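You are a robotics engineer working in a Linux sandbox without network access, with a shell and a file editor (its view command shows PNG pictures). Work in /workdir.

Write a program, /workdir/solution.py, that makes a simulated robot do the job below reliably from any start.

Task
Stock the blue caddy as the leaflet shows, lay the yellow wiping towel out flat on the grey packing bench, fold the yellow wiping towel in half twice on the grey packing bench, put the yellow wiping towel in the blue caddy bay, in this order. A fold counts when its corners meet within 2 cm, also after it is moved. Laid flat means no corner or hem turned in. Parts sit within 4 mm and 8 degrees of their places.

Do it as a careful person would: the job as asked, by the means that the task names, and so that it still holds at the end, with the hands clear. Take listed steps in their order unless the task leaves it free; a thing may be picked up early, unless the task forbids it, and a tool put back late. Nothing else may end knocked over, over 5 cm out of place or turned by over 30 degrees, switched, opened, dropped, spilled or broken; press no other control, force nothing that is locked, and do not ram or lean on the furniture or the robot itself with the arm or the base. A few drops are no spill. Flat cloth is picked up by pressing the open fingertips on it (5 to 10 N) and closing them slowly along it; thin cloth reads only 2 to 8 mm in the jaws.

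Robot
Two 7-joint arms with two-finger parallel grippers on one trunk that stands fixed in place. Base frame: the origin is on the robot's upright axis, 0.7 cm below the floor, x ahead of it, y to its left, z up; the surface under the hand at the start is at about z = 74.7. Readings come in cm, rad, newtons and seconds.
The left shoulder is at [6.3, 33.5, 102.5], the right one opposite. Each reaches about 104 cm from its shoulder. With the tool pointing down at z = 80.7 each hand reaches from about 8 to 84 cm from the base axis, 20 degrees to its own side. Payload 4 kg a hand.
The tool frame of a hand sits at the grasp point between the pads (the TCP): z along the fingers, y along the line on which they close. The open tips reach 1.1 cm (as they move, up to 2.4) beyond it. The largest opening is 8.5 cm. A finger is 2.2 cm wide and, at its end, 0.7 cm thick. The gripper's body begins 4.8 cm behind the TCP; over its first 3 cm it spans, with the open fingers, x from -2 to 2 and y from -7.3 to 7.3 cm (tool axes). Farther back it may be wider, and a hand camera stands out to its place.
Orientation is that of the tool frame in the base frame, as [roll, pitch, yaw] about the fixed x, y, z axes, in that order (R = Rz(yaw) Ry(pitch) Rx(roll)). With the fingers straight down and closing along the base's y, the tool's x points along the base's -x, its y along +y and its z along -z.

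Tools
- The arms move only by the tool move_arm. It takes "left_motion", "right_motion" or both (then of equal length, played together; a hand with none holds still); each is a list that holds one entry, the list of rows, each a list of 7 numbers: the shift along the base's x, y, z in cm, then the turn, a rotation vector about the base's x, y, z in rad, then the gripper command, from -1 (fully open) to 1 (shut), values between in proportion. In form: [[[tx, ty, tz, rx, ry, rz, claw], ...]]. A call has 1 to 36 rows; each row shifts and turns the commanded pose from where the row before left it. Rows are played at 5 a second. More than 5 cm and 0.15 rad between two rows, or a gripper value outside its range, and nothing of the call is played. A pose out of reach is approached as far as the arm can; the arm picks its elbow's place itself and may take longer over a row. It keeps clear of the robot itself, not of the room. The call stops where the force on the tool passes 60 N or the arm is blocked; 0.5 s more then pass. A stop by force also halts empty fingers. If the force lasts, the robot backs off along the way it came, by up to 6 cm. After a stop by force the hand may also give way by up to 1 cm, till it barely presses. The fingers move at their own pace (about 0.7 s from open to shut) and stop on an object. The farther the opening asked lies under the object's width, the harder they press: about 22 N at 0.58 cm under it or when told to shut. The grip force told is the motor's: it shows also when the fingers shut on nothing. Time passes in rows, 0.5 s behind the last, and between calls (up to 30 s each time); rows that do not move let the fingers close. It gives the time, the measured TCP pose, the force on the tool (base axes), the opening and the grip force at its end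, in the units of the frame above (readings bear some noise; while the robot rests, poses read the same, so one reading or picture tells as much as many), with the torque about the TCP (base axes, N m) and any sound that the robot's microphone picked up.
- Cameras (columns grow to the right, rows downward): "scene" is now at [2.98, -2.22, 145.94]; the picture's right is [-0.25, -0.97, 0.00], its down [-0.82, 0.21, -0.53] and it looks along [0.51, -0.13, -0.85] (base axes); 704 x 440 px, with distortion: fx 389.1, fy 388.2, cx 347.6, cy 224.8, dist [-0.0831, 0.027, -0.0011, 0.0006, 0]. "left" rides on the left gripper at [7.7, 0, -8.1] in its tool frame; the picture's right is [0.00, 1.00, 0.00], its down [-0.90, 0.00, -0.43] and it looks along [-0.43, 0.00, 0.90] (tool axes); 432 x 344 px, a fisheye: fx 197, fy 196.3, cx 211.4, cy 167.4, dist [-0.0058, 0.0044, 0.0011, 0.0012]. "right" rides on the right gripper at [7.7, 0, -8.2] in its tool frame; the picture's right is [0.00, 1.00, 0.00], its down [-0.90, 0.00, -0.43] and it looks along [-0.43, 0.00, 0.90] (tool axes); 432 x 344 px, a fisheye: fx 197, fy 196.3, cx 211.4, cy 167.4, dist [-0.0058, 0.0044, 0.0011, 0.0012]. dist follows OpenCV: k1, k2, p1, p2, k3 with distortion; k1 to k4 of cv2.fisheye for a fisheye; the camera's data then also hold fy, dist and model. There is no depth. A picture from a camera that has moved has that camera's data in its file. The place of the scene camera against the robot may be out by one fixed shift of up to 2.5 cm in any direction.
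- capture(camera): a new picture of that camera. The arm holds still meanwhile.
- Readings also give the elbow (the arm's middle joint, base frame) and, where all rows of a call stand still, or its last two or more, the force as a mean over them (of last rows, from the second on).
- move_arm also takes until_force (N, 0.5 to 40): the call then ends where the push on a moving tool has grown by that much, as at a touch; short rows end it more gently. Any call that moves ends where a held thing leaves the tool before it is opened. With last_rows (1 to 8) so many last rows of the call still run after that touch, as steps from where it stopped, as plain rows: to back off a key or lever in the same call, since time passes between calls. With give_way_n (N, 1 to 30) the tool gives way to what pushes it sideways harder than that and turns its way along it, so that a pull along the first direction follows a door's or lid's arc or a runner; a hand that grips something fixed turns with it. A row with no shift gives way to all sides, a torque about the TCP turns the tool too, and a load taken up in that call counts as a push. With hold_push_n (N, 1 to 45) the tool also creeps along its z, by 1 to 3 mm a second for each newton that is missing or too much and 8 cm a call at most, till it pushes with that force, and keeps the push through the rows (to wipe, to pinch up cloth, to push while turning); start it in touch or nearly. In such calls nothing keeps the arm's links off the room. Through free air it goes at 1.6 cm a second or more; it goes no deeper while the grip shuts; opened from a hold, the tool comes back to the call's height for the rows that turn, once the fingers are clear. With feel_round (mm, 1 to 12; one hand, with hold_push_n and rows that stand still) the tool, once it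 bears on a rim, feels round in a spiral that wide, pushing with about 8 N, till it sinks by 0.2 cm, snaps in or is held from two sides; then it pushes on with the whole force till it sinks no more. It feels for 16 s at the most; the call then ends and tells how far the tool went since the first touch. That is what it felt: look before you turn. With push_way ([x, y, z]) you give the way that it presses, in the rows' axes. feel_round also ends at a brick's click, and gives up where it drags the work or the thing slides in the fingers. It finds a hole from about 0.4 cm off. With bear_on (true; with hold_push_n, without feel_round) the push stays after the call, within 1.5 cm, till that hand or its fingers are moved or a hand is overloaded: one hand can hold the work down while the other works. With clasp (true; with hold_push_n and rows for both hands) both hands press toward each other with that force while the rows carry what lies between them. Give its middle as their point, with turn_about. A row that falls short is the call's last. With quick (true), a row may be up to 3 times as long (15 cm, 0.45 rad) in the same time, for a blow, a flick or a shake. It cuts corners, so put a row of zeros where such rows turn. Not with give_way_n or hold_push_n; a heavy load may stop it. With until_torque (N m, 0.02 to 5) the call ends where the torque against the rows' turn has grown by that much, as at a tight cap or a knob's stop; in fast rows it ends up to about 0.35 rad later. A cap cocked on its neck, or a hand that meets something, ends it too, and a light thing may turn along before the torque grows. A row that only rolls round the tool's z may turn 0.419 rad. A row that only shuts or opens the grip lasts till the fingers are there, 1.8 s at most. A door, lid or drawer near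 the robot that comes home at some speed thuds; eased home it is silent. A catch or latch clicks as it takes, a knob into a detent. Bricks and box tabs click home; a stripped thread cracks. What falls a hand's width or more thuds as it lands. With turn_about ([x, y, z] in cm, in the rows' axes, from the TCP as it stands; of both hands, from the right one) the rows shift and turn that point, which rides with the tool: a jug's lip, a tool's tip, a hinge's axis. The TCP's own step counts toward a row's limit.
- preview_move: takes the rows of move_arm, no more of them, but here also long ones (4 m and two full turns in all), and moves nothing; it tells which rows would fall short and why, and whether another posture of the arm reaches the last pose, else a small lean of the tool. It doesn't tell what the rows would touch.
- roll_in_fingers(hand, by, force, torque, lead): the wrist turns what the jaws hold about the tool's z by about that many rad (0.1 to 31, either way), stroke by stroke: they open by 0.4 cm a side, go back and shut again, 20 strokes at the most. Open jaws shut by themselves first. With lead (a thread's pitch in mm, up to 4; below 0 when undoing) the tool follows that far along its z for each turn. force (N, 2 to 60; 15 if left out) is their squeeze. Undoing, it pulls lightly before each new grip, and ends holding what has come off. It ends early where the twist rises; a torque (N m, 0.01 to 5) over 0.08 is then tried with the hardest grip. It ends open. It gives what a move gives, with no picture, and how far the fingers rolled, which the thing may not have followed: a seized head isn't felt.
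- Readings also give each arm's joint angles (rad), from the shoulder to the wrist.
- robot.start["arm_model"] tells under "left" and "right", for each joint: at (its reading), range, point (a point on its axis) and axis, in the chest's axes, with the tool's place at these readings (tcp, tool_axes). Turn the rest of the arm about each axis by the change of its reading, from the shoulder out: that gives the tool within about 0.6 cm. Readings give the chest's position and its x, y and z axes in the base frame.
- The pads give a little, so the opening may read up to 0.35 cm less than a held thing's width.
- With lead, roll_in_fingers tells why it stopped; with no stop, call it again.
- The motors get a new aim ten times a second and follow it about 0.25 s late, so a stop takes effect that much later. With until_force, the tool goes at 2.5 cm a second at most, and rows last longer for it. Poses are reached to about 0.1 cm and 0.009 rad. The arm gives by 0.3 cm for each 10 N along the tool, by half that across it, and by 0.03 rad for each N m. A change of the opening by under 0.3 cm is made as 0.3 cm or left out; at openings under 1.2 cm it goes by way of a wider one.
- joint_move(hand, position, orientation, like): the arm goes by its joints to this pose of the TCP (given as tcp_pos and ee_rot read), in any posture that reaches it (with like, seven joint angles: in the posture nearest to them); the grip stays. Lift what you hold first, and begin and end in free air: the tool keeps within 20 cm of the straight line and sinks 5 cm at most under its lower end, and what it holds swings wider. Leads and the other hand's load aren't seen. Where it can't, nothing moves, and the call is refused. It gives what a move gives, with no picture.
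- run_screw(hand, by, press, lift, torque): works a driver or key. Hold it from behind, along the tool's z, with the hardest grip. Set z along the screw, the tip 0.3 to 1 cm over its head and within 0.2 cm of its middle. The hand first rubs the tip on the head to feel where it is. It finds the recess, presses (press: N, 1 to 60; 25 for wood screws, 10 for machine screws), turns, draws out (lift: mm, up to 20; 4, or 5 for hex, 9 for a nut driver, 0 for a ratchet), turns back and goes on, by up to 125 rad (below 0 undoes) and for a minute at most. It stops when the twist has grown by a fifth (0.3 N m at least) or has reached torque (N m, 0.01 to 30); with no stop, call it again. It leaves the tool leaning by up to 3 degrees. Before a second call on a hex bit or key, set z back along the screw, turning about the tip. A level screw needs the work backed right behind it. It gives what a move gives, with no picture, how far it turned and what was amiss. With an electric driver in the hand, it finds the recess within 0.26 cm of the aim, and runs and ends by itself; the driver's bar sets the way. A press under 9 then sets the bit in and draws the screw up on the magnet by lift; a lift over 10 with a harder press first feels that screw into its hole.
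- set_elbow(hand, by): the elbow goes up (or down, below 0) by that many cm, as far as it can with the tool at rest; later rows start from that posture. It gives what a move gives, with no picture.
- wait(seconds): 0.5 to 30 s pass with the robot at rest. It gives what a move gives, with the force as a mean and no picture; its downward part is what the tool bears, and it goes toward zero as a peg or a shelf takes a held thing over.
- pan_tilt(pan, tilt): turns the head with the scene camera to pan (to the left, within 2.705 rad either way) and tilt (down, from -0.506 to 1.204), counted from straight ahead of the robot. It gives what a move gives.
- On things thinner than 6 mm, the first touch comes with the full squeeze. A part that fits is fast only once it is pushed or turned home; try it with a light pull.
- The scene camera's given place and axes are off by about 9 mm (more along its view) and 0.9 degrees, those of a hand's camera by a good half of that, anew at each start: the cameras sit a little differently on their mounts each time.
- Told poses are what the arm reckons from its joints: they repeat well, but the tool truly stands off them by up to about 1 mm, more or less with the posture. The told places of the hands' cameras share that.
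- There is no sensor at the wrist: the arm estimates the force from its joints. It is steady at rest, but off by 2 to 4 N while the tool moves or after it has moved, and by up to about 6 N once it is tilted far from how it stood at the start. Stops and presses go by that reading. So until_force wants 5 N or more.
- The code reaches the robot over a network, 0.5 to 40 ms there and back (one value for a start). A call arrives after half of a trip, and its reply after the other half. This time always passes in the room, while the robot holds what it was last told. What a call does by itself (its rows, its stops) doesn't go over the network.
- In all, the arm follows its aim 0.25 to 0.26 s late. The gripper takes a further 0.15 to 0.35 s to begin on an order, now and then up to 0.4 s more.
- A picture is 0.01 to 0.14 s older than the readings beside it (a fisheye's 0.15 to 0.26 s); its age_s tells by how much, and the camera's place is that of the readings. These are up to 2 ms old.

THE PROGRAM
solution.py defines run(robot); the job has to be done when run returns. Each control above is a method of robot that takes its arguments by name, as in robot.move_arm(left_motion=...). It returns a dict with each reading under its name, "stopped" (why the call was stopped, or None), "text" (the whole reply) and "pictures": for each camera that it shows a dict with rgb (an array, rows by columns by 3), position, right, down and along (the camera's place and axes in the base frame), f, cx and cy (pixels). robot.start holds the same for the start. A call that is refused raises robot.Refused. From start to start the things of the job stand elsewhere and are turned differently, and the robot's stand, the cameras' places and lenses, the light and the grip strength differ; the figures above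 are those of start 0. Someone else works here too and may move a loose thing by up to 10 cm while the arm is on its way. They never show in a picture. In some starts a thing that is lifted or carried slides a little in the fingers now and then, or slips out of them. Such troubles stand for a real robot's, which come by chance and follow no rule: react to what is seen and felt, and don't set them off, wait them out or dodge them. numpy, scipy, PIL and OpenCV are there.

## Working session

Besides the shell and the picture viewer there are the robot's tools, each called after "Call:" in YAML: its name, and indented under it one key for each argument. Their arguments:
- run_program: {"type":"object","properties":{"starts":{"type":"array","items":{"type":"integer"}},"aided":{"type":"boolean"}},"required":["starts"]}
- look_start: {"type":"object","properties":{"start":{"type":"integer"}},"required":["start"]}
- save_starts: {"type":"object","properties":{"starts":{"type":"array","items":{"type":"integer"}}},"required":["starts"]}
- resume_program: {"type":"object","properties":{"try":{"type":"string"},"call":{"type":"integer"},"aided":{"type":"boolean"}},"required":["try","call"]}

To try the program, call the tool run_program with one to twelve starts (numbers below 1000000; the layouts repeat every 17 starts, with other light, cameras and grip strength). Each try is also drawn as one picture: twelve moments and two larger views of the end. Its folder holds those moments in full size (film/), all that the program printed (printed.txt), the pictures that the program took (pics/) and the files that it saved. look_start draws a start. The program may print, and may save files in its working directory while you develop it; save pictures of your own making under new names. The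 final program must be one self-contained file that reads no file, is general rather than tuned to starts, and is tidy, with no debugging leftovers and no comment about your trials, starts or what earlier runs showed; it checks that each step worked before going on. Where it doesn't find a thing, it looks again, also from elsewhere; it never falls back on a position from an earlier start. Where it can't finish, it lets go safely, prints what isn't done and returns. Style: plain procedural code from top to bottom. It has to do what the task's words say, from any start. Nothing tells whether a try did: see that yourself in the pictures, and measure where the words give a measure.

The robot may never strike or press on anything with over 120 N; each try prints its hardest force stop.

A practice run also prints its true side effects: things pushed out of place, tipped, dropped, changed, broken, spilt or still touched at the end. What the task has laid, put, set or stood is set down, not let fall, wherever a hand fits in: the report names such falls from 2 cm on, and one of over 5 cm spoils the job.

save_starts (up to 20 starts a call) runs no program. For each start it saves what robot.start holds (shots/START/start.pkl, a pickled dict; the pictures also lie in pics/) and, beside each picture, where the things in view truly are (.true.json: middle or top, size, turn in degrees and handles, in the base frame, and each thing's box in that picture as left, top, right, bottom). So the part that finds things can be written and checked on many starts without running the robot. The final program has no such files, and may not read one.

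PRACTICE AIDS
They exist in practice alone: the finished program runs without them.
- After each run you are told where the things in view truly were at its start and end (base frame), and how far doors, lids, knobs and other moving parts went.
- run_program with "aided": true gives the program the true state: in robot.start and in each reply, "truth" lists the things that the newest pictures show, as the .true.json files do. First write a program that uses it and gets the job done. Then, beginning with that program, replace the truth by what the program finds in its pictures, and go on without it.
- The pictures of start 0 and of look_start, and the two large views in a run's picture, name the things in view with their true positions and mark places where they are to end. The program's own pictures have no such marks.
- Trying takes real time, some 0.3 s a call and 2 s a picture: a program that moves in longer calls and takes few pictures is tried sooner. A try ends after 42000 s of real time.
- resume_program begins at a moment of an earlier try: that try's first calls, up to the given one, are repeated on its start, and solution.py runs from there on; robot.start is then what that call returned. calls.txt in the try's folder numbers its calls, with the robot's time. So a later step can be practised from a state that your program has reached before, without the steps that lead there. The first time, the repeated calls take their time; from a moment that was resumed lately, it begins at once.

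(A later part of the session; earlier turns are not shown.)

```bash
cd /workdir && cat src/p3_cam.py src/p4_room.py
```

```text
# ----------------------------------------------------------------- cameras

def make_view(camera, picture):
    """A picture with its colours scaled to the grey of the room, and its lens."""
    rgb = picture["rgb"].astype(np.float32) + 4.0
    view = {key: picture[key] for key in ("f", "fy", "cx", "cy")}
    view.update(camera=camera, dist=[float(k) for k in picture["dist"]],
                told_position=np.array(picture["position"], float),
                told_axes=np.array([picture[key] for key in ("right", "down", "along")], float))
    view["clear"] = unobstructed(view, rgb.shape[:2])
    pixels = cv2.blur(rgb, (5, 5))[view["clear"] > 0][::7]
    grey = np.ones(3)
    for limit in (0.25, 0.15):
        scaled = pixels / grey
        plain = pixels[np.ptp(scaled, axis=1) < limit * scaled.max(1)]
        if len(plain) > 50:
            grey = np.median(plain[plain[:, 1] >= np.percentile(plain[:, 1], 40)], 0)
    view["rgb"] = rgb / grey.astype(np.float32)
    return view


def look(camera):
    return make_view(camera, S["robot"].capture(camera=camera)["pictures"][camera])


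def camera_pose(view):
    """Place and axes (rows) in the bench frame, corrected for the camera's mount."""
    mount = S["mount"][view["camera"]]
    position = view["told_position"] + mount[:3] @ view["told_axes"]
    return to_bench(position), turn(mount[3:]) @ view["told_axes"] @ S["axes"]


def project(view, points):
    position, axes = camera_pose(view)
    points = np.asarray(points)
    kind = np.float32 if points.dtype == np.float32 else float
    c = (points - position.astype(kind)) @ axes.T.astype(kind)
    x, y, z = c[..., 0], c[..., 1], c[..., 2]
    k = view["dist"]
    if view["camera"] == "scene":
        z = np.maximum(z, 1.0)
        x, y = x / z, y / z
        r2 = x * x + y * y
        scale = 1 + r2 * (k[0] + r2 * (k[1] + r2 * k[4]))
        x, y = (x * scale + 2 * k[2] * x * y + k[3] * (r2 + 2 * x * x),
                y * scale + 2 * k[3] * x * y + k[2] * (r2 + 2 * y * y))
    else:
        r = np.sqrt(x * x + y * y) + 1e-6
        t = np.arctan2(r, z)
        t2 = t * t
        scale = t * (1 + t2 * (k[0] + t2 * (k[1] + t2 * (k[2] + t2 * k[3])))) / r
        x, y = x * scale, y * scale
    return np.stack([view["cx"] + view["f"] * x, view["cy"] + view["fy"] * y], -1)


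def sample(image, pixels):
    """Bilinear values of an image at an array of pixel positions; 0 outside it."""
    flat = pixels.reshape(-1, 2).astype(np.float32)
    padded = np.zeros((len(flat) // 1024 * 1024 + 1024, 2), np.float32)
    padded[:len(flat)] = np.clip(flat, -9, 9999)
    values = cv2.remap(image, padded.reshape(-1, 1024, 2), None, cv2.INTER_LINEAR)
    values = values.reshape((-1,) + image.shape[2:])[:len(flat)]
    return values.reshape(pixels.shape[:-1] + image.shape[2:])


def unobstructed(view, shape):
    """1 where the picture shows neither the lens's rim nor one of the hands or arms."""
    clear = np.zeros(shape, np.uint8)
    clear[3:-3, 3:-3] = 1
    if view["camera"] != "scene":
        rows, columns = np.indices(shape)
        clear[np.hypot(columns - view["cx"], rows - view["cy"]) > 207] = 0
    position, axes = camera_pose(view)
    for hand in HANDS:
        p, R = pose(hand)
        blocks = hand_blocks(opening(hand))
        for block in blocks[:FINGER_BLOCKS] if hand == view["camera"] else blocks:
            corners = p + block @ R.T
            if np.min(unit(corners - position) @ axes[2]) > -0.3:
                pixels = project(view, (corners[:, None] + corners[None]).reshape(-1, 3) / 2)
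                cv2.fillConvexPoly(clear, cv2.convexHull(np.clip(pixels, -3000, 3000).astype(np.int32)), 0)
        joints = arm_frames(hand, joint_angles(hand))[2]
        for middle in np.linspace(joints[:-1], joints[1:], 8).reshape(-1, 3) if view["camera"] == "scene" else ():
            if unit(middle - position) @ axes[2] > 0.4:
                outline = middle + ARM_RADIUS * circle(12) @ np.linalg.svd([middle - position])[2][1:]
                cv2.fillConvexPoly(clear, np.clip(project(view, outline), -3000, 3000).astype(np.int32), 0)
    return cv2.erode(clear, np.ones((7, 7), np.uint8)).astype(np.float32)


def in_sight(view, pixels):
    return sample(view["clear"], pixels) > 0.9


def project_edges(view, points, tangents):
    """Pixels of points on edges, and the unit normals of the edges in the picture."""
    pixels = project(view, points)
    along = unit(project(view, points + 0.05 * tangents) - pixels)
    return pixels, np.stack([along[..., 1], -along[..., 0]], -1)


def edge_offsets(view, pixels, normals, reach):
    """How far along each normal the nearest strong edge lies, and its strength."""
    steps = np.arange(-reach - 1.5, reach + 1.6, 0.5)
    line = pixels[:, None] + steps[:, None] * normals[:, None]
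    side = normals[:, None, ::-1] * [1, -1]
    profile = np.sqrt(sum(sample(view["rgb"], line + k * side) for k in (-1, 0, 1)) / 3)
    slope = length(profile[:, 4:] - profile[:, :-4])
    steps = steps[2:-2]
    peak = (slope[:, 1:-1] >= slope[:, :-2]) & (slope[:, 1:-1] > slope[:, 2:])
    merit = peak * np.sqrt(slope[:, 1:-1]) * np.exp(-0.5 * (steps[1:-1] / reach) ** 2)
    rows, best = np.arange(len(pixels)), merit.argmax(1) + 1
    before, at, after = slope[rows, best - 1], slope[rows, best], slope[rows, best + 1]
    shift = np.clip((before - after) / (2 * (before - 2 * at + after) - 1e-9), -0.5, 0.5)
    return steps[best] + 0.5 * shift, at * peak[rows, best - 1]


def fit_edges(views, edges, spread, reaches):
    """Fit parameters, starting from zero, so that a model's edges lie on the pictures'.

    edges(parameters, view) gives pixels, normals and which of them can be seen;
    spread is how far each parameter is expected to be from zero.  Returns the
    parameters, their standard errors and the share of edge points that matched.
    """
    spread = np.asarray(spread, float)
    x = np.zeros(len(spread))
    for reach in reaches:
        slopes, offsets, strengths = [], [], []
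        for view in views:
            pixels, normals, seen = edges(x * spread, view)
            seen = seen & in_sight(view, pixels)
            moved = [edges((x + 0.01 * e) * spread, view)[0] for e in np.eye(len(x))]
            slopes.append(np.sum((np.array(moved) - pixels) * normals, -1).T[seen] / 0.01)
            offset, strength = edge_offsets(view, pixels[seen], normals[seen], reach)
            offsets.append(offset)
            strengths.append(np.clip(strength / 0.08, 0, 1) ** 2)
        slope, offset, strength = np.vstack(slopes), np.hstack(offsets), np.hstack(strengths)
        step = np.zeros(len(x))
        for scale in reach * vec(1.0, 0.6, 0.4, 0.25, 0.2):
            weight = strength / (1 + ((offset - slope @ step) / scale) ** 2) ** 2
            information = slope.T @ (weight[:, None] * slope) + np.eye(len(x))
            step = np.linalg.solve(information, slope.T @ (weight * offset) - x)
        x += step
    matched = np.sum((np.abs(offset - slope @ step) < 0.7) & (strength > 0.1)) / (len(offset) + 5)
    return x * spread, np.sqrt(np.diag(np.linalg.inv(information))) * spread, matched


def colour_map(view, colour):
    """How well each pixel has a colour, from 0 to 1."""
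    if colour not in view:
        red, red_spread, green, green_spread, darkest, brightest = COLOURS[colour]
        rgb = cv2.GaussianBlur(view["rgb"], (0, 0), 0.9)
        share, bright = rgb / rgb.sum(-1, keepdims=True), rgb.max(-1)
        off = ((share[..., 0] - red) / red_spread) ** 2 + ((share[..., 1] - green) / green_spread) ** 2
        off += ((bright - np.clip(bright, darkest, brightest)) / 0.08) ** 2
        view[colour] = 1 / (1 + (off / 2) ** 3)
    return view[colour]


def edge_map(view):
    """Per pixel, the direction of the edge there (as a doubled angle), long where it is distinct."""
    if "edges" not in view:
        smooth = cv2.GaussianBlur(np.sqrt(view["rgb"]), (0, 0), 0.9)
        dy, dx = np.gradient(smooth, axis=(0, 1))
        tensor = np.stack([dx * dx - dy * dy, 2 * dx * dy, dx * dx + dy * dy], -1).sum(2)
        tensor = cv2.GaussianBlur(tensor, (0, 0), 0.9)
        floor = 4 * np.median(tensor[..., 2][view["clear"] > 0]) + 1e-4
        view["edges"] = (tensor[..., :2] / (tensor[..., 2:] + floor)).astype(np.float32)
    return view["edges"]


def edge_strength(view, pixels, normals):
    """How clearly an edge with the given normal runs through each pixel, from -1 to 1."""
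    edge, nx, ny = sample(edge_map(view), pixels), normals[..., 0], normals[..., 1]
    return edge[..., 0] * (nx * nx - ny * ny) + edge[..., 1] * 2 * nx * ny


def colour_at(views, points, colour):
    """How well the views agree that points have a colour, and how many of them see each."""
    total = count = 0
    for view in views:
        pixels = project(view, points.astype(np.float32))
        seen = in_sight(view, pixels)
        total, count = total + seen * sample(colour_map(view, colour), pixels), count + seen
    return (total / np.maximum(count, 1)).astype(np.float32), count


# ---------------------------------------------------------------- the room

LEAFLET_HEIGHT, WALL_GAP = 28.0, 1.0


def own_axes(points, place):
    """Points in the axes of something flat that lies at (x, y, yaw)."""
    return (points - vec(place[0], place[1], 0)) @ yawed(place[2])


def on_caddy(points, place=None):
    place = S["caddy"] if place is None else place
    return np.asarray(points, float) @ yawed(place[2]).T + vec(place[0], place[1], 0)


def seat(name):
    return on_caddy([*HOLES[name][:2], CADDY_FLOOR])


def beyond(*excesses):
    """Distance from a solid, given by how much points exceed it along perpendicular ways."""
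    return np.sqrt(sum(np.maximum(e, 0) ** 2 for e in excesses)) + np.minimum(np.maximum.reduce(excesses), 0)


def part_distance(points, name, foot, axis):
    """Distance of points from a part; the space under an overhang counts as taken, since no hand can sink into it."""
    z, r = part_shape(name)[:2]
    along = (points - foot) @ axis
    out = np.sqrt(np.maximum(np.sum((points - foot) ** 2, -1) - along ** 2, 0))
    wide = np.flatnonzero(r > 0.75 * r.max())
    low, high = max(wide[0] - 1, 0), min(wide[-1] + 1, len(z) - 1)
    belly = beyond(out - r.max(), z[low] * (axis[2] < 0.95) - along, along - (z[high] + z[wide[-1]]) / 2)
    return np.minimum(belly, beyond(out - r[1:-1].min(), -along, along - z[-1]))


def loose_distance(points, without=None):
    """Distance of points from the caddy, the stand and the parts."""
    x, y, z = np.moveaxis(own_axes(points, S["caddy"]), -1, 0)
    outline = beyond(np.abs(x) - CADDY_HALF[0], np.abs(y) - CADDY_HALF[1])
    nearest = np.minimum(beyond(np.abs(outline + 0.25) - 0.25, z - CADDY_RIM),
                         beyond(np.maximum(outline, INSERT_FRONT - x), z - INSERT_TOP))
    if S["stand"] is not None:
        x, y, z = np.moveaxis(own_axes(points, S["stand"]), -1, 0)
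        nearest = np.minimum(nearest, beyond(np.abs(x) - STAND_HALF[0], np.abs(y) - STAND_HALF[1], z - STAND_TOP))
    for name, (foot, axis) in S["parts"].items():
        if name != without:
            nearest = np.minimum(nearest, part_distance(points, name, foot, axis))
    return nearest


def room_distance(points, without=None):
    """Distance of points from everything known but the towel; large ones are cut off."""
    x, y, z = np.moveaxis(points, -1, 0)
    nearest = np.minimum.reduce([beyond(z, S["front"] - x), S["wall"] - y, beyond(S["back"] - x, z - LEAFLET_HEIGHT)]
                                + [length(points - middle) - radius for middle, radius in S["heaps"]])
    low = z < TALLEST + 7
    nearest[low] = np.minimum(nearest[low], loose_distance(points[low], without))
    return nearest


def unhidden(view, points, without=None, first=0.5):
    """Whether nothing known stands between the camera and each point."""
    rays = unit(camera_pose(view)[0] - points)
    return loose_distance(points[:, None] + rays[:, None] * np.arange(first, 20, 0.5)[:, None], without).min(1) > 0.1


def match_plan(views, middle, half, height, cell, yaws, plan):
    """Where a flat pattern lies within half of middle: (x, y, yaw) and a score up to 1.

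    plan(x, y) gives, for each colour, weights over the pattern's own axes.
    """
    steps = np.arange(-half - 22, half + 22.01, cell)
    ground = grid(middle[0] + steps, middle[1] + steps, [height])[:, :, 0]
    patch = np.arange(-22, 22.01, cell)
    patch = grid(patch, patch, [0])[:, :, 0]
    maps = {}
    for colour in plan(patch[..., 0], patch[..., 1]):
        agreed, count = colour_at(views, ground, colour)
        maps[colour] = ((2 * agreed - 1) * (count > 0)).astype(np.float32)
    best = None, -np.inf
    for yaw in yaws:
        local = own_axes(patch, (0, 0, yaw))
        weights = plan(local[..., 0], local[..., 1])
        score = sum(cv2.matchTemplate(maps[c], w.astype(np.float32), cv2.TM_CCORR) for c, w in weights.items())
        score /= sum(np.abs(w).sum() for w in weights.values())
        i, j = np.unravel_index(score.argmax(), score.shape)
        if score[i, j] > best[1]:
            best = vec(middle[0] - half + i * cell, middle[1] - half + j * cell, yaw), score[i, j]
    return best


def caddy_plan(x, y):
    outline = np.maximum(np.abs(x) - CADDY_HALF[0], np.abs(y) - CADDY_HALF[1])
    insert, around = (outline < -0.5) & (x > INSERT_FRONT), (outline > 0.5) & (outline < 3)
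    for hole_x, hole_y, radius in HOLES.values():
        insert &= np.hypot(x - hole_x, y - hole_y) > radius + 0.2
    blue = (outline < 0) & ~insert
    return {"blue": blue * np.where(x > INSERT_FRONT, 3.0, 1.0) - 2.0 * around - 2.0 * insert,
            "insert": 1.0 * insert - 1.0 * (around & (x > INSERT_FRONT))}


def stand_plan(x, y):
    outline = np.maximum(np.abs(x) - STAND_HALF[0], np.abs(y) - STAND_HALF[1])
    return {"wood": 1.0 * (outline < 0) - 1.0 * ((outline > 0) & (outline < 2))}


def caddy_edges(view, place, cache):
    """The caddy's holes and rim in a picture."""
    a = np.arange(20) * np.pi / 10
    t = np.linspace(-0.92, 0.92, 16)
    points = [np.c_[x + r * np.cos(a), y + r * np.sin(a), INSERT_TOP + 0 * a] for x, y, r in HOLES.values()]
    tangents = [np.c_[-np.sin(a), np.cos(a), 0 * a]] * len(HOLES)
    lines = [(0, INSERT_FRONT, INSERT_TOP)] + [(k, s * CADDY_HALF[k], CADDY_RIM) for k in (0, 1) for s in (-1, 1)]
    for k, at, height in lines:
        points.append(np.eye(3)[k] * at + np.outer(t * CADDY_HALF[1 - k], np.eye(3)[1 - k]) + UP * height)
        tangents.append(np.tile(np.eye(3)[1 - k], (len(t), 1)))
    points = on_caddy(np.vstack(points), place)
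    if id(view) not in cache:
        camera = own_axes(camera_pose(view)[0], place)
        far_sides = [True] + [camera[k] / at < 1 for k, at, _ in lines[1:]]
        distinct = np.r_[[True] * (len(a) * len(HOLES)), np.repeat(far_sides, len(t))]
        cache[id(view)] = distinct & unhidden(view, points + 0.15 * UP)
    return (*project_edges(view, points, np.vstack(tangents) @ yawed(place[2]).T), cache[id(view)])


def shift_frame(by):
    """Move the bench frame by (x, y, z, yaw)."""
    S["origin"], S["axes"] = to_base(by[:3]), S["axes"] @ yawed(by[3])


def calibrate(views, frame_spread, mount_spread, reaches):
    """Fit the bench frame and one camera's mount to the caddy as the views show it."""
    camera = views[0]["camera"]
    origin, axes, mount, cache = S["origin"], S["axes"], S["mount"][camera], {}

    def edges(x, view):
        S.update(origin=origin, axes=axes)
        shift_frame(x[:4])
        S["mount"][camera] = mount + x[4:]
        return caddy_edges(view, S["caddy"], cache)

    spread = np.r_[frame_spread * vec(1, 1, 1, 0.04), mount_spread * vec(1, 1, 1.6, 0.02, 0.02, 0.02)]
    x, _, matched = fit_edges(views, edges, spread, reaches)
    edges(x, views[0])
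    return matched


def park(hand):
    """Put an empty hand where it hides nothing and hinders nothing."""
    rise(hand)
    if hand == "left":
        travel(hand, [tip_pose(hand, vec(-6, 10, 27.6), tool_down(150))], twist=1.0)
    else:
        travel(hand, [(to_bench([48, -42, S["origin"][2] + 34]), S["axes"].T @ tool_down(170))], twist=0.7)


def tour(stops):
    """Left-hand pictures from those of the (x, y, z, yaw, lean) that have room and are within reach."""
    views = []
    for x, y, z, yaw, lean in stops:
        R = tool_down(yaw, lean)
        stop = tip_pose("left", vec(x, y, z - PAD * abs(R[2, 0])) + tip_reach(0.0) * R[:, 2], R)
        q, ease = best_posture("left", [stop])
        if ease > 0 and min(hand_room([stop]), ball_room(arm_balls("left", q), other_arm("left"))) > 1.0:
            travel("left", [stop])
            views.append(look("left"))
    return views


def find_caddy():
    """Put the bench frame roughly under the caddy, from the head's camera."""
    pan, tilt = S["reading"]["head pan, tilt"]
    for look_round in (0.0, 0.5, -0.5):
        if look_round:
            command("pan_tilt", pan=pan + look_round, tilt=tilt)
        place, score = match_plan([look("scene")], (50, 10), 55, 2.0, 0.5, np.radians(np.arange(-39, 40, 3)), caddy_plan)
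        if score > 0.3:
            shift_frame(vec(place[0], place[1], 0, place[2]))
            return
    raise Trouble("the blue caddy is not to be seen")


def measure_frame():
    """Look at the caddy from several sides; this fixes the bench frame and the left camera's mount."""
    glide({"left": [tip_pose("left", vec(-3, 0, 25.6), pose("left")[1])]})
    for yaw in (180, 165, 195, 150):
        views = tour([(-1, 0, 26, yaw, 0)])
        place, _ = match_plan(views, (0, 0), 15, 2.5, 0.4, np.radians(np.arange(-180, 180, 1.5)), caddy_plan)
        shift_frame(vec(place[0], place[1], 0, place[2]))
        if calibrate(views, 1.0, 0.3, (6, 4, 3, 2)) > 0.55:
            break
    else:
        raise Trouble("the caddy's holes are not to be seen")
    for stop in ((4, 0, 15, 180, 12), (8, 0, 12, 180, -20), (8, -2, 12, 130, -10), (10, -1, 12, 90, -20),
                 (8, -3, 12, 90, 20), (9, -1, 12, 50, 0)):
        views += tour([stop])
        if calibrate(views, 1.0, 0.3, (6, 4, 3, 2)) < 0.55 or calibrate(views[-1:], 1e-4, 1e-4, (2,)) < 0.5:
            return False
    return calibrate(views, 0.5, 0.5, (2, 1.5)) > 0.55


def aim_head():
    """Turn the head to the caddy and the bench on its right, and fit its camera's place to the caddy."""
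    way = to_base(vec(0, -16, 0)) - look("scene")["told_position"]
    command("pan_tilt", pan=float(heading(way)), tilt=float(min(np.arctan2(-way[2], length(way[:2])), 1.2)))
    command("wait", seconds=0.5)
    view = look("scene")
    place, _ = match_plan([view], S["caddy"], 8, 2.5, 0.3, [S["caddy"][2]], caddy_plan)
    S["mount"]["scene"][:3] += view["told_axes"] @ S["axes"] @ ((S["caddy"] - place) * [1, 1, 0])
    return calibrate([view], 1e-4, 1.0, (5, 4, 3, 2, 1.5)) > 0.4


def bench_line(views, axis, places, span):
    """The first of the lines across an axis of the bench top that shows as an edge."""
    points = grid(places, np.linspace(*span, 40), [0.0])[:, :, 0]
    points = points[..., [axis, 1 - axis, 2]]
    total = count = 0
    for view in views:
        pixels, normals = project_edges(view, points, np.eye(3)[1 - axis])
        seen = in_sight(view, pixels) & unhidden(view, points.reshape(-1, 3)).reshape(pixels.shape[:2])
        total, count = total + (seen * edge_strength(view, pixels, normals)).sum(1), count + seen.sum(1)
    score = total / (count + 20)
    first = np.argmax(score >= 0.7 * score.max())
    return places[first + score[first:first + 8].argmax()]


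def measure_bench(views):
    """Find the stand, the bench's front edge, the wall along its left edge and the leaflet's foot."""
    S["stand"], _ = match_plan(views, (5, 15), 25, STAND_TOP, 0.3, np.radians(np.arange(-30, 31, 2)), stand_plan)
    S["wall"] = bench_line(views, 1, S["stand"][1] + STAND_HALF[1] + np.arange(1, 25, 0.1), (-15, 35)) + WALL_GAP
    S["front"] = bench_line(views, 0, -CADDY_HALF[0] - np.arange(2, 11, 0.1), (-25, 25))
    S["back"] = bench_line(views, 0, CADDY_HALF[0] + np.arange(12, 45, 0.1), (-8, 25)) - 0.8


def refit_caddy(views):
    """Bring the caddy's place up to date; returns whether the views show it there."""
    for reaches in ((3, 2, 1.5), (6, 4, 3, 2, 1.5)):
        place, cache = S["caddy"], {}
        if len(reaches) > 3:
            yaws = place[2] + np.radians(np.arange(-30, 31, 1.5))
            place, _ = match_plan(views, place, 15, 2.5, 0.4, yaws, caddy_plan)
        change, _, matched = fit_edges(views, lambda x, view: caddy_edges(view, place + x, cache),
                                       (0.5, 0.5, 0.02), reaches)
        if matched > 0.5:
            S["caddy"] = place + change
            for name in S["stocked"]:
                S["parts"][name] = seat(name), UP
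            return True
    return False
```

```bash
cd /workdir && cat dev/tl.sh dev/lg.sh dev/ed.py dev/off.py; ls runs | tail -30; dev/tl.sh 058 2>&1 | cut -c1-260 | head -150
```

```text
#!/bin/bash
# dev/tl.sh RUN... : towel story in one line per start
for a in "$@"; do for r in /workdir/runs/$a*; do echo -n "${r##*/}: "; grep ">> \(trail\|spread\|turn\|fold\|stow\|unfold\)\|PRINT\|^RES pinch\|^TW see\|^RES [bB]\|CRASH" $r/log.txt | sed 's/TW see \([0-9]*\).* open /p\1=/; s/ top.*//; s/RES pinch //; s/ at call /@/; s/; looking again//; s/PRINT \(towel\)\?//; s/>> //; s/\b0\././g; s/RES //; s/ z([^)]*)//; s/the towel //' | tr '\n' '|' | cut -c1-${W:-900}; echo; done; done
#!/bin/bash
# dev/lg.sh RUN FROM TO : compact log between calls
awk -v a=$2 -v b=$3 '{if(match($0,/#[0-9]+/)) n=substr($0,RSTART+1,RLENGTH-1)+0} n>=a&&n<=b' /workdir/runs/$1*/log.txt | grep -v ' pic [0-9]* [lrs]' | sed 's/move_ //; s/ ey [-0-9.]*//g; s/  */ /g; s/\[ /[/g; s/\b0\././g; s/{until_force:/U/; s/{hold_push_n:/H/; s/; the commanded pose.*//' | cut -c1-${W:-170}
def sub(f,a,b):
    f='/workdir/'+f; s=open(f).read(); assert s.count(a)==1,(f,a,s.count(a)); open(f,'w').write(s.replace(a,b))
def redef(f,name,new):
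    import re
    f='/workdir/'+f; s=open(f).read(); m=re.search(r'^def %s\(.*?\n(?=\n\n|\n*\Z)'%name,s,re.S|re.M); assert m,name
    open(f,'w').write(s[:m.start()]+new.lstrip('\n')+s[m.end()+(0 if new else 2):])
# offline helpers: load the solution's parts and old exploration pictures
import sys,glob,pickle,os,time,json
sys.path[:0]=['/workdir','/workdir/dev']
exec(compile(''.join(open(f).read() for f in sorted(glob.glob('/workdir/src/p*.py'))),'/workdir/build.py','exec'))
open('/workdir/build.py','w').write(''.join(open(f).read() for f in sorted(glob.glob('/workdir/src/p*.py'))))
from mont import mont
from tab import truth as start_truth
np.set_printoptions(precision=2,suppress=True,linewidth=170)
def true_frame(st):
    c=start_truth(st)['blue call-out caddy']
    S.update(origin=vec(*c['centre'][:2],c['foot_top_z'][0]),axes=yawed(np.radians(c['yaw']+90)),mount={k:np.zeros(6) for k in ('left','right','scene')})
def old_view(f):
    p=pickle.load(open(f,'rb')); r={}
    for h in HANDS:
        r[h+'_tcp_pos']=p['tool'][h][0]; r[h+'_ee_rot']=Rotation.from_matrix(p['tool'][h][1]).as_euler('xyz'); r[h+'_grip_width']=p['width'][h]
    S['reading']=r
    return make_view(p['cam'],p)
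def bgr(view,k=1,mask=True):
    im=np.clip(view['rgb'][:,:,::-1]*150,0,255).astype('u1')
    im=cv2.resize(im,None,fx=k,fy=k,interpolation=cv2.INTER_CUBIC)
    if mask: cv2.drawContours(im,cv2.findContours(cv2.resize(view['clear'].astype('u1'),None,fx=k,fy=k,interpolation=0),cv2.RETR_LIST,2)[0],-1,(0,160,0),1)
    return im
def dots(im,px,k=1,c=(255,0,255),r=0):
    for u in np.reshape(px,(-1,2)):
        if np.abs(u).max()<5000: cv2.circle(im,tuple(np.round((u+.5)*k-.5).astype(int).tolist()),r,c,-1)
NAMES={'hydrometer':'bulb hydrometer','water bottle':'top-up water bottle','grease tub':'terminal grease tub','soda bottle':'soda wash bottle','minus adapter':'minus post adapter','plus adapter':'plus post adapter','fuse tube':'spare fuse tube','brush':'terminal brush'}
def cal_frame(st):
    true_frame(st); y=pickle.load(open('/workdir/dev/cal.pkl','rb'))[st]
    S['origin']=S['origin']+S['axes']@y[:3]; S['axes']=S['axes']@yawed(y[3]); S['mount']['left']=y[4:]
def true_feet(st):
    T=start_truth(st); return {n:to_bench([*T[m]['centre'][:2],T[m]['foot_top_z'][0]]) for n,m in NAMES.items()}
class Fake:
    def __init__(s,st): s.start=pickle.load(open(f'/workdir/shots/{st}/start.pkl','rb'))
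    def capture(s,camera): return s.start
def rundir(r): return glob.glob('/workdir/runs/'+r+'*')[0] if not os.path.isdir('/workdir/runs/'+r) else '/workdir/runs/'+r
def load(r,n,state=True):
    cam,p,st,tr=pickle.load(open(rundir(r)+'/v%03d.pkl'%n,'rb')); p['rgb']=cv2.imdecode(p['rgb'],1)
    keep=dict(S); S.update(st); S.setdefault('clouds',{}); v=make_view(cam,p); v['n']=n; v['truth']={t['name']:t for t in tr or []}; v['raw']=p['rgb']
    if not state: S.update(keep)
    return v
def staged(st):
    "state of a start with the caddy stocked and both hands parked"
    begin(Fake(st)); true_frame(st); S['reading']=dict(S['reading'])
    S.update(wall=32.6,front=-20.4,back=39.2,stand=vec(-.5,21.2,0),stocked=list(HOLES),site=vec(-1.6,-29.3,0),heaps=[(vec(4,-60.8,0),13.3)])
    S['parts']={n:(seat(n),UP) for n in HOLES}; S['laundry']=np.load('/workdir/dev/laundry.npy'); S['site']=vec(-1.1,-29,0)
    for h,p in (('left',(vec(-6,10,30),tool_down(150))),('right',(to_bench([48,-42,S['origin'][2]+34]),S['axes'].T@tool_down(170)))):
        S['reading'][h+'_joint angles']=best_posture(h,[p])[0]
def RR(a): return '(%.0f,%.0f)'%((np.degrees(heading(a[:,1]))-90)%360,np.degrees(np.arctan2(-a[2,0],-a[2,2])))
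055_start19
055_start21
055_start24
055_start25
055_start26
055_start27
055_start29
055_start33
055_start49
055_start95
056_start19
057_start19
058_start100
058_start101
058_start103
058_start104
058_start106
058_start107
058_start108
058_start110
058_start111
058_start112
058_start114
058_start115
059_start100
059_start101
059_start103
059_start108
059_start110
059_start111
058_start100: grease tub: the fingers lost their hold|grease tub: there is no room to grip the grease tub|grease tub: there is no room to grip the grease tub|grease tub: there is no room to grip the grease tub|grease tub: there is no room to grip the grease tu

058_start101: fuse tube: the fingers lost their hold|fuse tube: the minus adapter is not where it was|fuse tube: the minus adapter is not where it was|fuse tube: the minus adapter is not where it was|fuse tube: the minus adapter is not where it was|fuse tube: 

058_start103: grease tub: the fingers lost their hold|grease tub: there is no room to grip the grease tub|grease tub: there is no room to grip the grease tub|grease tub: there is no room to grip the grease tub|grease tub: there is no room to grip the grease tu

058_start104: p88=.30|spread@257|trail@257|r .45|p91=.45|l .85|p94=.45|l .45|p97=.71|spread@315|l .45 r .40|p100=.98|fold_first@343|l .45 r .40|p103=.51|fold_second@364|l .93 r .88|p106=.27|b107 est1.5 x(.5 .5 -.9) y(.3 .7 .3) GAP 1.5|b108 est12.1 x(.6 .8 -.5)

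058_start106: p88=.30|spread@255|trail@255|r .80|p91=.40|l 1.24|p94=.46|l .44|p97=.70|spread@315|l .44 r .44|p100=.96|spread@343|l .44 r .44|p103=.99|fold_first@371|l .44 r .44|p106=.52|fold_second@392|l 1.08 r 1.36|p109=.27|b110 est1.6 x(.0 .3 -1.1) y(.6 .5 .

058_start107: p84=.30|spread@244|trail@244|r .41|p87=.33|l .68|p90=.27|: cannot be reached there|p92=.27|spread@286|trail@286|r .73|p95=.48|l .68|p98=.35|: cannot be reached there|p100=.36|spread@330|l 1.24 r .73|p103=.33|trail@368|r .43|p106=.35|l .57|p109=.5

058_start108: plus adapter: the plus adapter does not go into its hole|plus adapter: a move was stopped: stopped in row 10 (left hand): the arm was blocked (upper arm on something outside); the commanded pose is now the measured one|Stopped, as a move was stop

058_start110: minus adapter: the minus adapter does not go into its hole|Stopped, as a pose was out of reach. Not done: stocking the minus adapter, stocking the plus adapter, stocking the fuse tube, stocking the brush, folding and stowing the towel.|

058_start111: plus adapter: the plus adapter is not where it was|plus adapter: there is no room to grip the plus adapter|plus adapter: there is no room to grip the plus adapter|plus adapter: there is no room to grip the plus adapter|plus adapter: there is no r

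058_start112: p88=.30|spread@264|trail@264|r .41|p91=.50|l .65|p94=.52|l .43|p97=.67|spread@323|l .77 r .48|p100=.96|fold_first@353|l .48 r .60|p103=.50|fold_second@374|l 1.01 r 1.25|p106=.26|b107 est1.6 x(-.3 -.1 -1.5) y(.8 .9 .8) GAP 1.7|b108 est12.6 x(.1 .3

058_start114: p88=.30|spread@270|trail@270|r .40|p91=.44|: is no longer where it was|p94=.32|spread@299|l .65 r .72|: a hand fell short|Stopped, as a hand fell short. Not done: folding and stowing the towel.|

058_start115: water bottle: there is no room to grip the water bottle|water bottle: there is no room to grip the water bottle|water bottle: there is no room to grip the water bottle|water bottle: there is no room to grip the water bottle|water bottle: there is
```

```bash
cd /workdir && W=2600 dev/tl.sh 058_start104 058_start106 058_start107 058_start112 058_start114; cat dev/e27.py; python3 dev/e27.py 058 | tail -20
```

```text
058_start104: p88=.30|spread@257|trail@257|r .45|p91=.45|l .85|p94=.45|l .45|p97=.71|spread@315|l .45 r .40|p100=.98|fold_first@343|l .45 r .40|p103=.51|fold_second@364|l .93 r .88|p106=.27|b107 est1.5 x(.5 .5 -.9) y(.3 .7 .3) GAP 1.5|b108 est12.1 x(.6 .8 -.5) y(-.0 .3 .8) GAP 1.4|b109 est0.0 x(.6 .8 -.3) y(-.2 -.0 .8) GAP 1.4|stow@441|: is no longer where it was|p112=.27|stow@451|l .80|p115=.26|B116 est0.3 x(-.0 -.6 -.4) y(-.8 -1.1 .7) GAP 1.8|The caddy is stocked, and lies folded in its bay.|

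058_start106: p88=.30|spread@255|trail@255|r .80|p91=.40|l 1.24|p94=.46|l .44|p97=.70|spread@315|l .44 r .44|p100=.96|spread@343|l .44 r .44|p103=.99|fold_first@371|l .44 r .44|p106=.52|fold_second@392|l 1.08 r 1.36|p109=.27|b110 est1.6 x(.0 .3 -1.1) y(.6 .5 .5) GAP 1.4|b111 est12.6 x(.4 .6 -.5) y(.6 .3 1.0) GAP 1.4|b112 est0.0 x(.5 .7 -.3) y(.5 .1 1.1) GAP 1.5|stow@469|: is no longer where it was|p115=.27|stow@479|l .84|p118=.25|B119 est1.7 x(-.1 .2 -1.5) y(.5 .4 .6) GAP 1.7|B120 est1.5 x(.9 1.8 1.8) y(.2 -.4 -.6) GAP 1.9|B121 est7.5 x(1.4 1.9 1.8) y(-.3 -.7 -.9) GAP 2.1|: its corners do not meet in the bay; beginning anew|unfold@555|turn_over@555|l .92|p124=.21|spread@582|trail@582|r 1.12|p127=.34|l 1.32|p130=.32|: cannot be reached there|p132=.33|spread@632|l 1.04 r .36|p135=.38|trail@664|r 1.00|p138=.45|l 1.00|p141=.35|: cannot be reached there|p143=.36|spread@708|l .80 r .48|p146=.50|trail@738|r .48|p149=.39|l .64|p152=.60|l .44|p155=.95|spread@796|l .44 r .76|p158=.97|spread@826|l .44 r .60|!! CRASH ^^^^^^^^^^^^^^^^^^ File "solution.py", line 406, in shift_hand return glide({hand: [(p + by, R)]}, step, **options) File "solution.py", line 401, in glide return play({hand: poses + poses[-1:] * rest for hand, poses in steps.items()}, tries, **options) File "solution.py", line 370, in play stopped = command("move_arm", **{h + "_motion": [rows[h][first:first + 36]] for h in steps}, **options) File "solution.py", line 348, in command S["reading"] = getattr(robot, name)(**arguments) ~~~~~~~~~~~~~~~~~~~~^^^^^^^^^^^^^ File "solution.py", line 2157, in f if _D['n']>_D.get('limit',1150) or _time.time()-_D.setdefault('t0',_time.time())>_D.get('real',7800): raise RuntimeError('dev limit') ^^^^^^^^^^^^^^^^^^^^^^^^^^^^^^^ RuntimeError: dev limit|

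058_start107: p84=.30|spread@244|trail@244|r .41|p87=.33|l .68|p90=.27|: cannot be reached there|p92=.27|spread@286|trail@286|r .73|p95=.48|l .68|p98=.35|: cannot be reached there|p100=.36|spread@330|l 1.24 r .73|p103=.33|trail@368|r .43|p106=.35|l .57|p109=.52|l .73|p112=.58|spread@430|l .65 r .41|p115=.50|trail@458|r .59|p118=.44|l .24|: the fingers lost their hold|p121=.40|spread@496|trail@496|r .41|p124=.39|l .59|p127=.50|l .65|p130=.70|spread@555|l .41 r .41|p133=.96|spread@583|l .41 r .41|p136=.98|fold_first@611|l .68 r .41|p139=.51|: its first fold is not even; beginning anew|unfold@632|turn_over@632|l .81|p142=.41|spread@653|trail@653|r .51|p145=.34|l .27|: the fingers lost their hold|p148=.22|spread@691|trail@691|r 1.00|: the right hand did not get the towel|p151=.22|spread@716|trail@716|r .73|p154=.35|l .41|p157=.60|: cannot be reached there|p159=.62|spread@760|trail@760|r .35|p162=.50|l .43|p165=.48|l .43|p168=.60|spread@820|l .41 r .41|p171=.94|spread@848|l .59 r .43|!! CRASH , rest) ~~~~~^^^^^^^^^^^^^^^^^^^^^^^^^^^^^^^^^^^^^^^^^^^^^^^^^^^^^^^^^^^^^^^^^^^^^^^^^^^^^^^^^^^^^^^^^^^^^^^^^^^^^^^^ File "solution.py", line 401, in glide return play({hand: poses + poses[-1:] * rest for hand, poses in steps.items()}, tries, **options) File "solution.py", line 370, in play stopped = command("move_arm", **{h + "_motion": [rows[h][first:first + 36]] for h in steps}, **options) File "solution.py", line 348, in command S["reading"] = getattr(robot, name)(**arguments) ~~~~~~~~~~~~~~~~~~~~^^^^^^^^^^^^^ File "solution.py", line 2157, in f if _D['n']>_D.get('limit',1150) or _time.time()-_D.setdefault('t0',_time.time())>_D.get('real',7800): raise RuntimeError('dev limit') ^^^^^^^^^^^^^^^^^^^^^^^^^^^^^^^ RuntimeError: dev limit|

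058_start112: p88=.30|spread@264|trail@264|r .41|p91=.50|l .65|p94=.52|l .43|p97=.67|spread@323|l .77 r .48|p100=.96|fold_first@353|l .48 r .60|p103=.50|fold_second@374|l 1.01 r 1.25|p106=.26|b107 est1.6 x(-.3 -.1 -1.5) y(.8 .9 .8) GAP 1.7|b108 est12.6 x(.1 .3 -.6) y(.8 .7 1.1) GAP 1.3|b109 est7.2 x(.3 .7 -.1) y(.7 .5 1.4) GAP 1.4|: its second fold is not even; beginning anew|unfold@451|turn_over@451|l .84|p112=.24|spread@472|trail@472|r .67|p115=.27|l .79|p118=.29|: cannot be reached there|p120=.30|spread@515|trail@515|r .67|p123=.39|l .65|p126=.54|l .48|p129=.58|spread@573|l .48 r .48|p132=.98|fold_first@601|l .43 r .43|p135=.52|fold_second@622|l 1.13 r 1.25|p138=.26|b139 est1.8 x(.1 -.4 -1.4) y(.6 .7 .5) GAP 1.6|b140 est0.0 x(.5 .2 -.7) y(.5 .8 1.3) GAP 1.5|stow@673|l .00|: the left hand did not get the towel|p143=.27|stow@692|l .67|p146=.27|B147 est3.9 x(-.0 .1 -3.8) y(.7 .7 1.5) GAP 4.1|B148 est1.0 x(.0 .1 -.7) y(.8 .7 .9) GAP 1.2|The caddy is stocked, and lies folded in its bay.|

058_start114: p88=.30|spread@270|trail@270|r .40|p91=.44|: is no longer where it was|p94=.32|spread@299|l .65 r .72|: a hand fell short|Stopped, as a hand fell short. Not done: folding and stowing the towel.|

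# tail distance after each trail, and what came of it
exec(open('/workdir/dev/off.py').read())
rows=[]; lad=[]
for a in sys.argv[1:]:
  for r in sorted(glob.glob('runs/'+a+'*')):
    L=open(r+'/log.txt').read()
    for m in re.finditer(r'>> trail',L):
        part=L[m.end():]; e=part.find('>> '); part=part[:e] if e>0 else part
        sees=re.findall(r'TW see (\d+).* open ([\d.]+)',part); pin=re.findall(r'RES pinch [lr] ([\d.]+)',part)
        if not sees: continue
        v=load(r[5:],int(sees[0][0])-1); w=load(r[5:],int(sees[0][0]))
        if 'right' not in S['pinched']: continue
        o=outlines([v,w],'towel',.3)[0]; anchor=vec(S['front']+5,S['site'][1]-18,0)
        rows.append((length((o-anchor)[:,:2]).max(),pin[0][1:] if pin[0][0]=='0' else pin[0],sees[-1][1][1:]))
    for m in re.finditer(r'RES pinch',L):
        part=L[:m.start()]; part=part[part.rfind('hold_push_n'):]; ls=re.findall(r'move_ t\d+ ([lr]) \[.*? +([-\d.]+) *\] .*? w ([\d.]+)[^\n]*\n',part)
        if len(ls)>2: lad.append(' '.join('%s'%w.lstrip('0') for h,z,w in ls if float(w)<1.7))
print('; '.join('%.0f %s>%s'%x for x in sorted(rows))); print(' | '.join(lad))
21 .67>.30; 24 1.12>.33; 29 1.00>.36; 31 .73>.36; 31 .41>.27; 33 .67>.58; 34 .40>.32; 35 .73>.62; 35 .51>.22; 36 .80>.70; 38 .45>.71; 39 .59>.40; 39 .41>.70; 41 .48>.95; 41 .41>.67; 42 .35>.60; 42 .43>.58
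```

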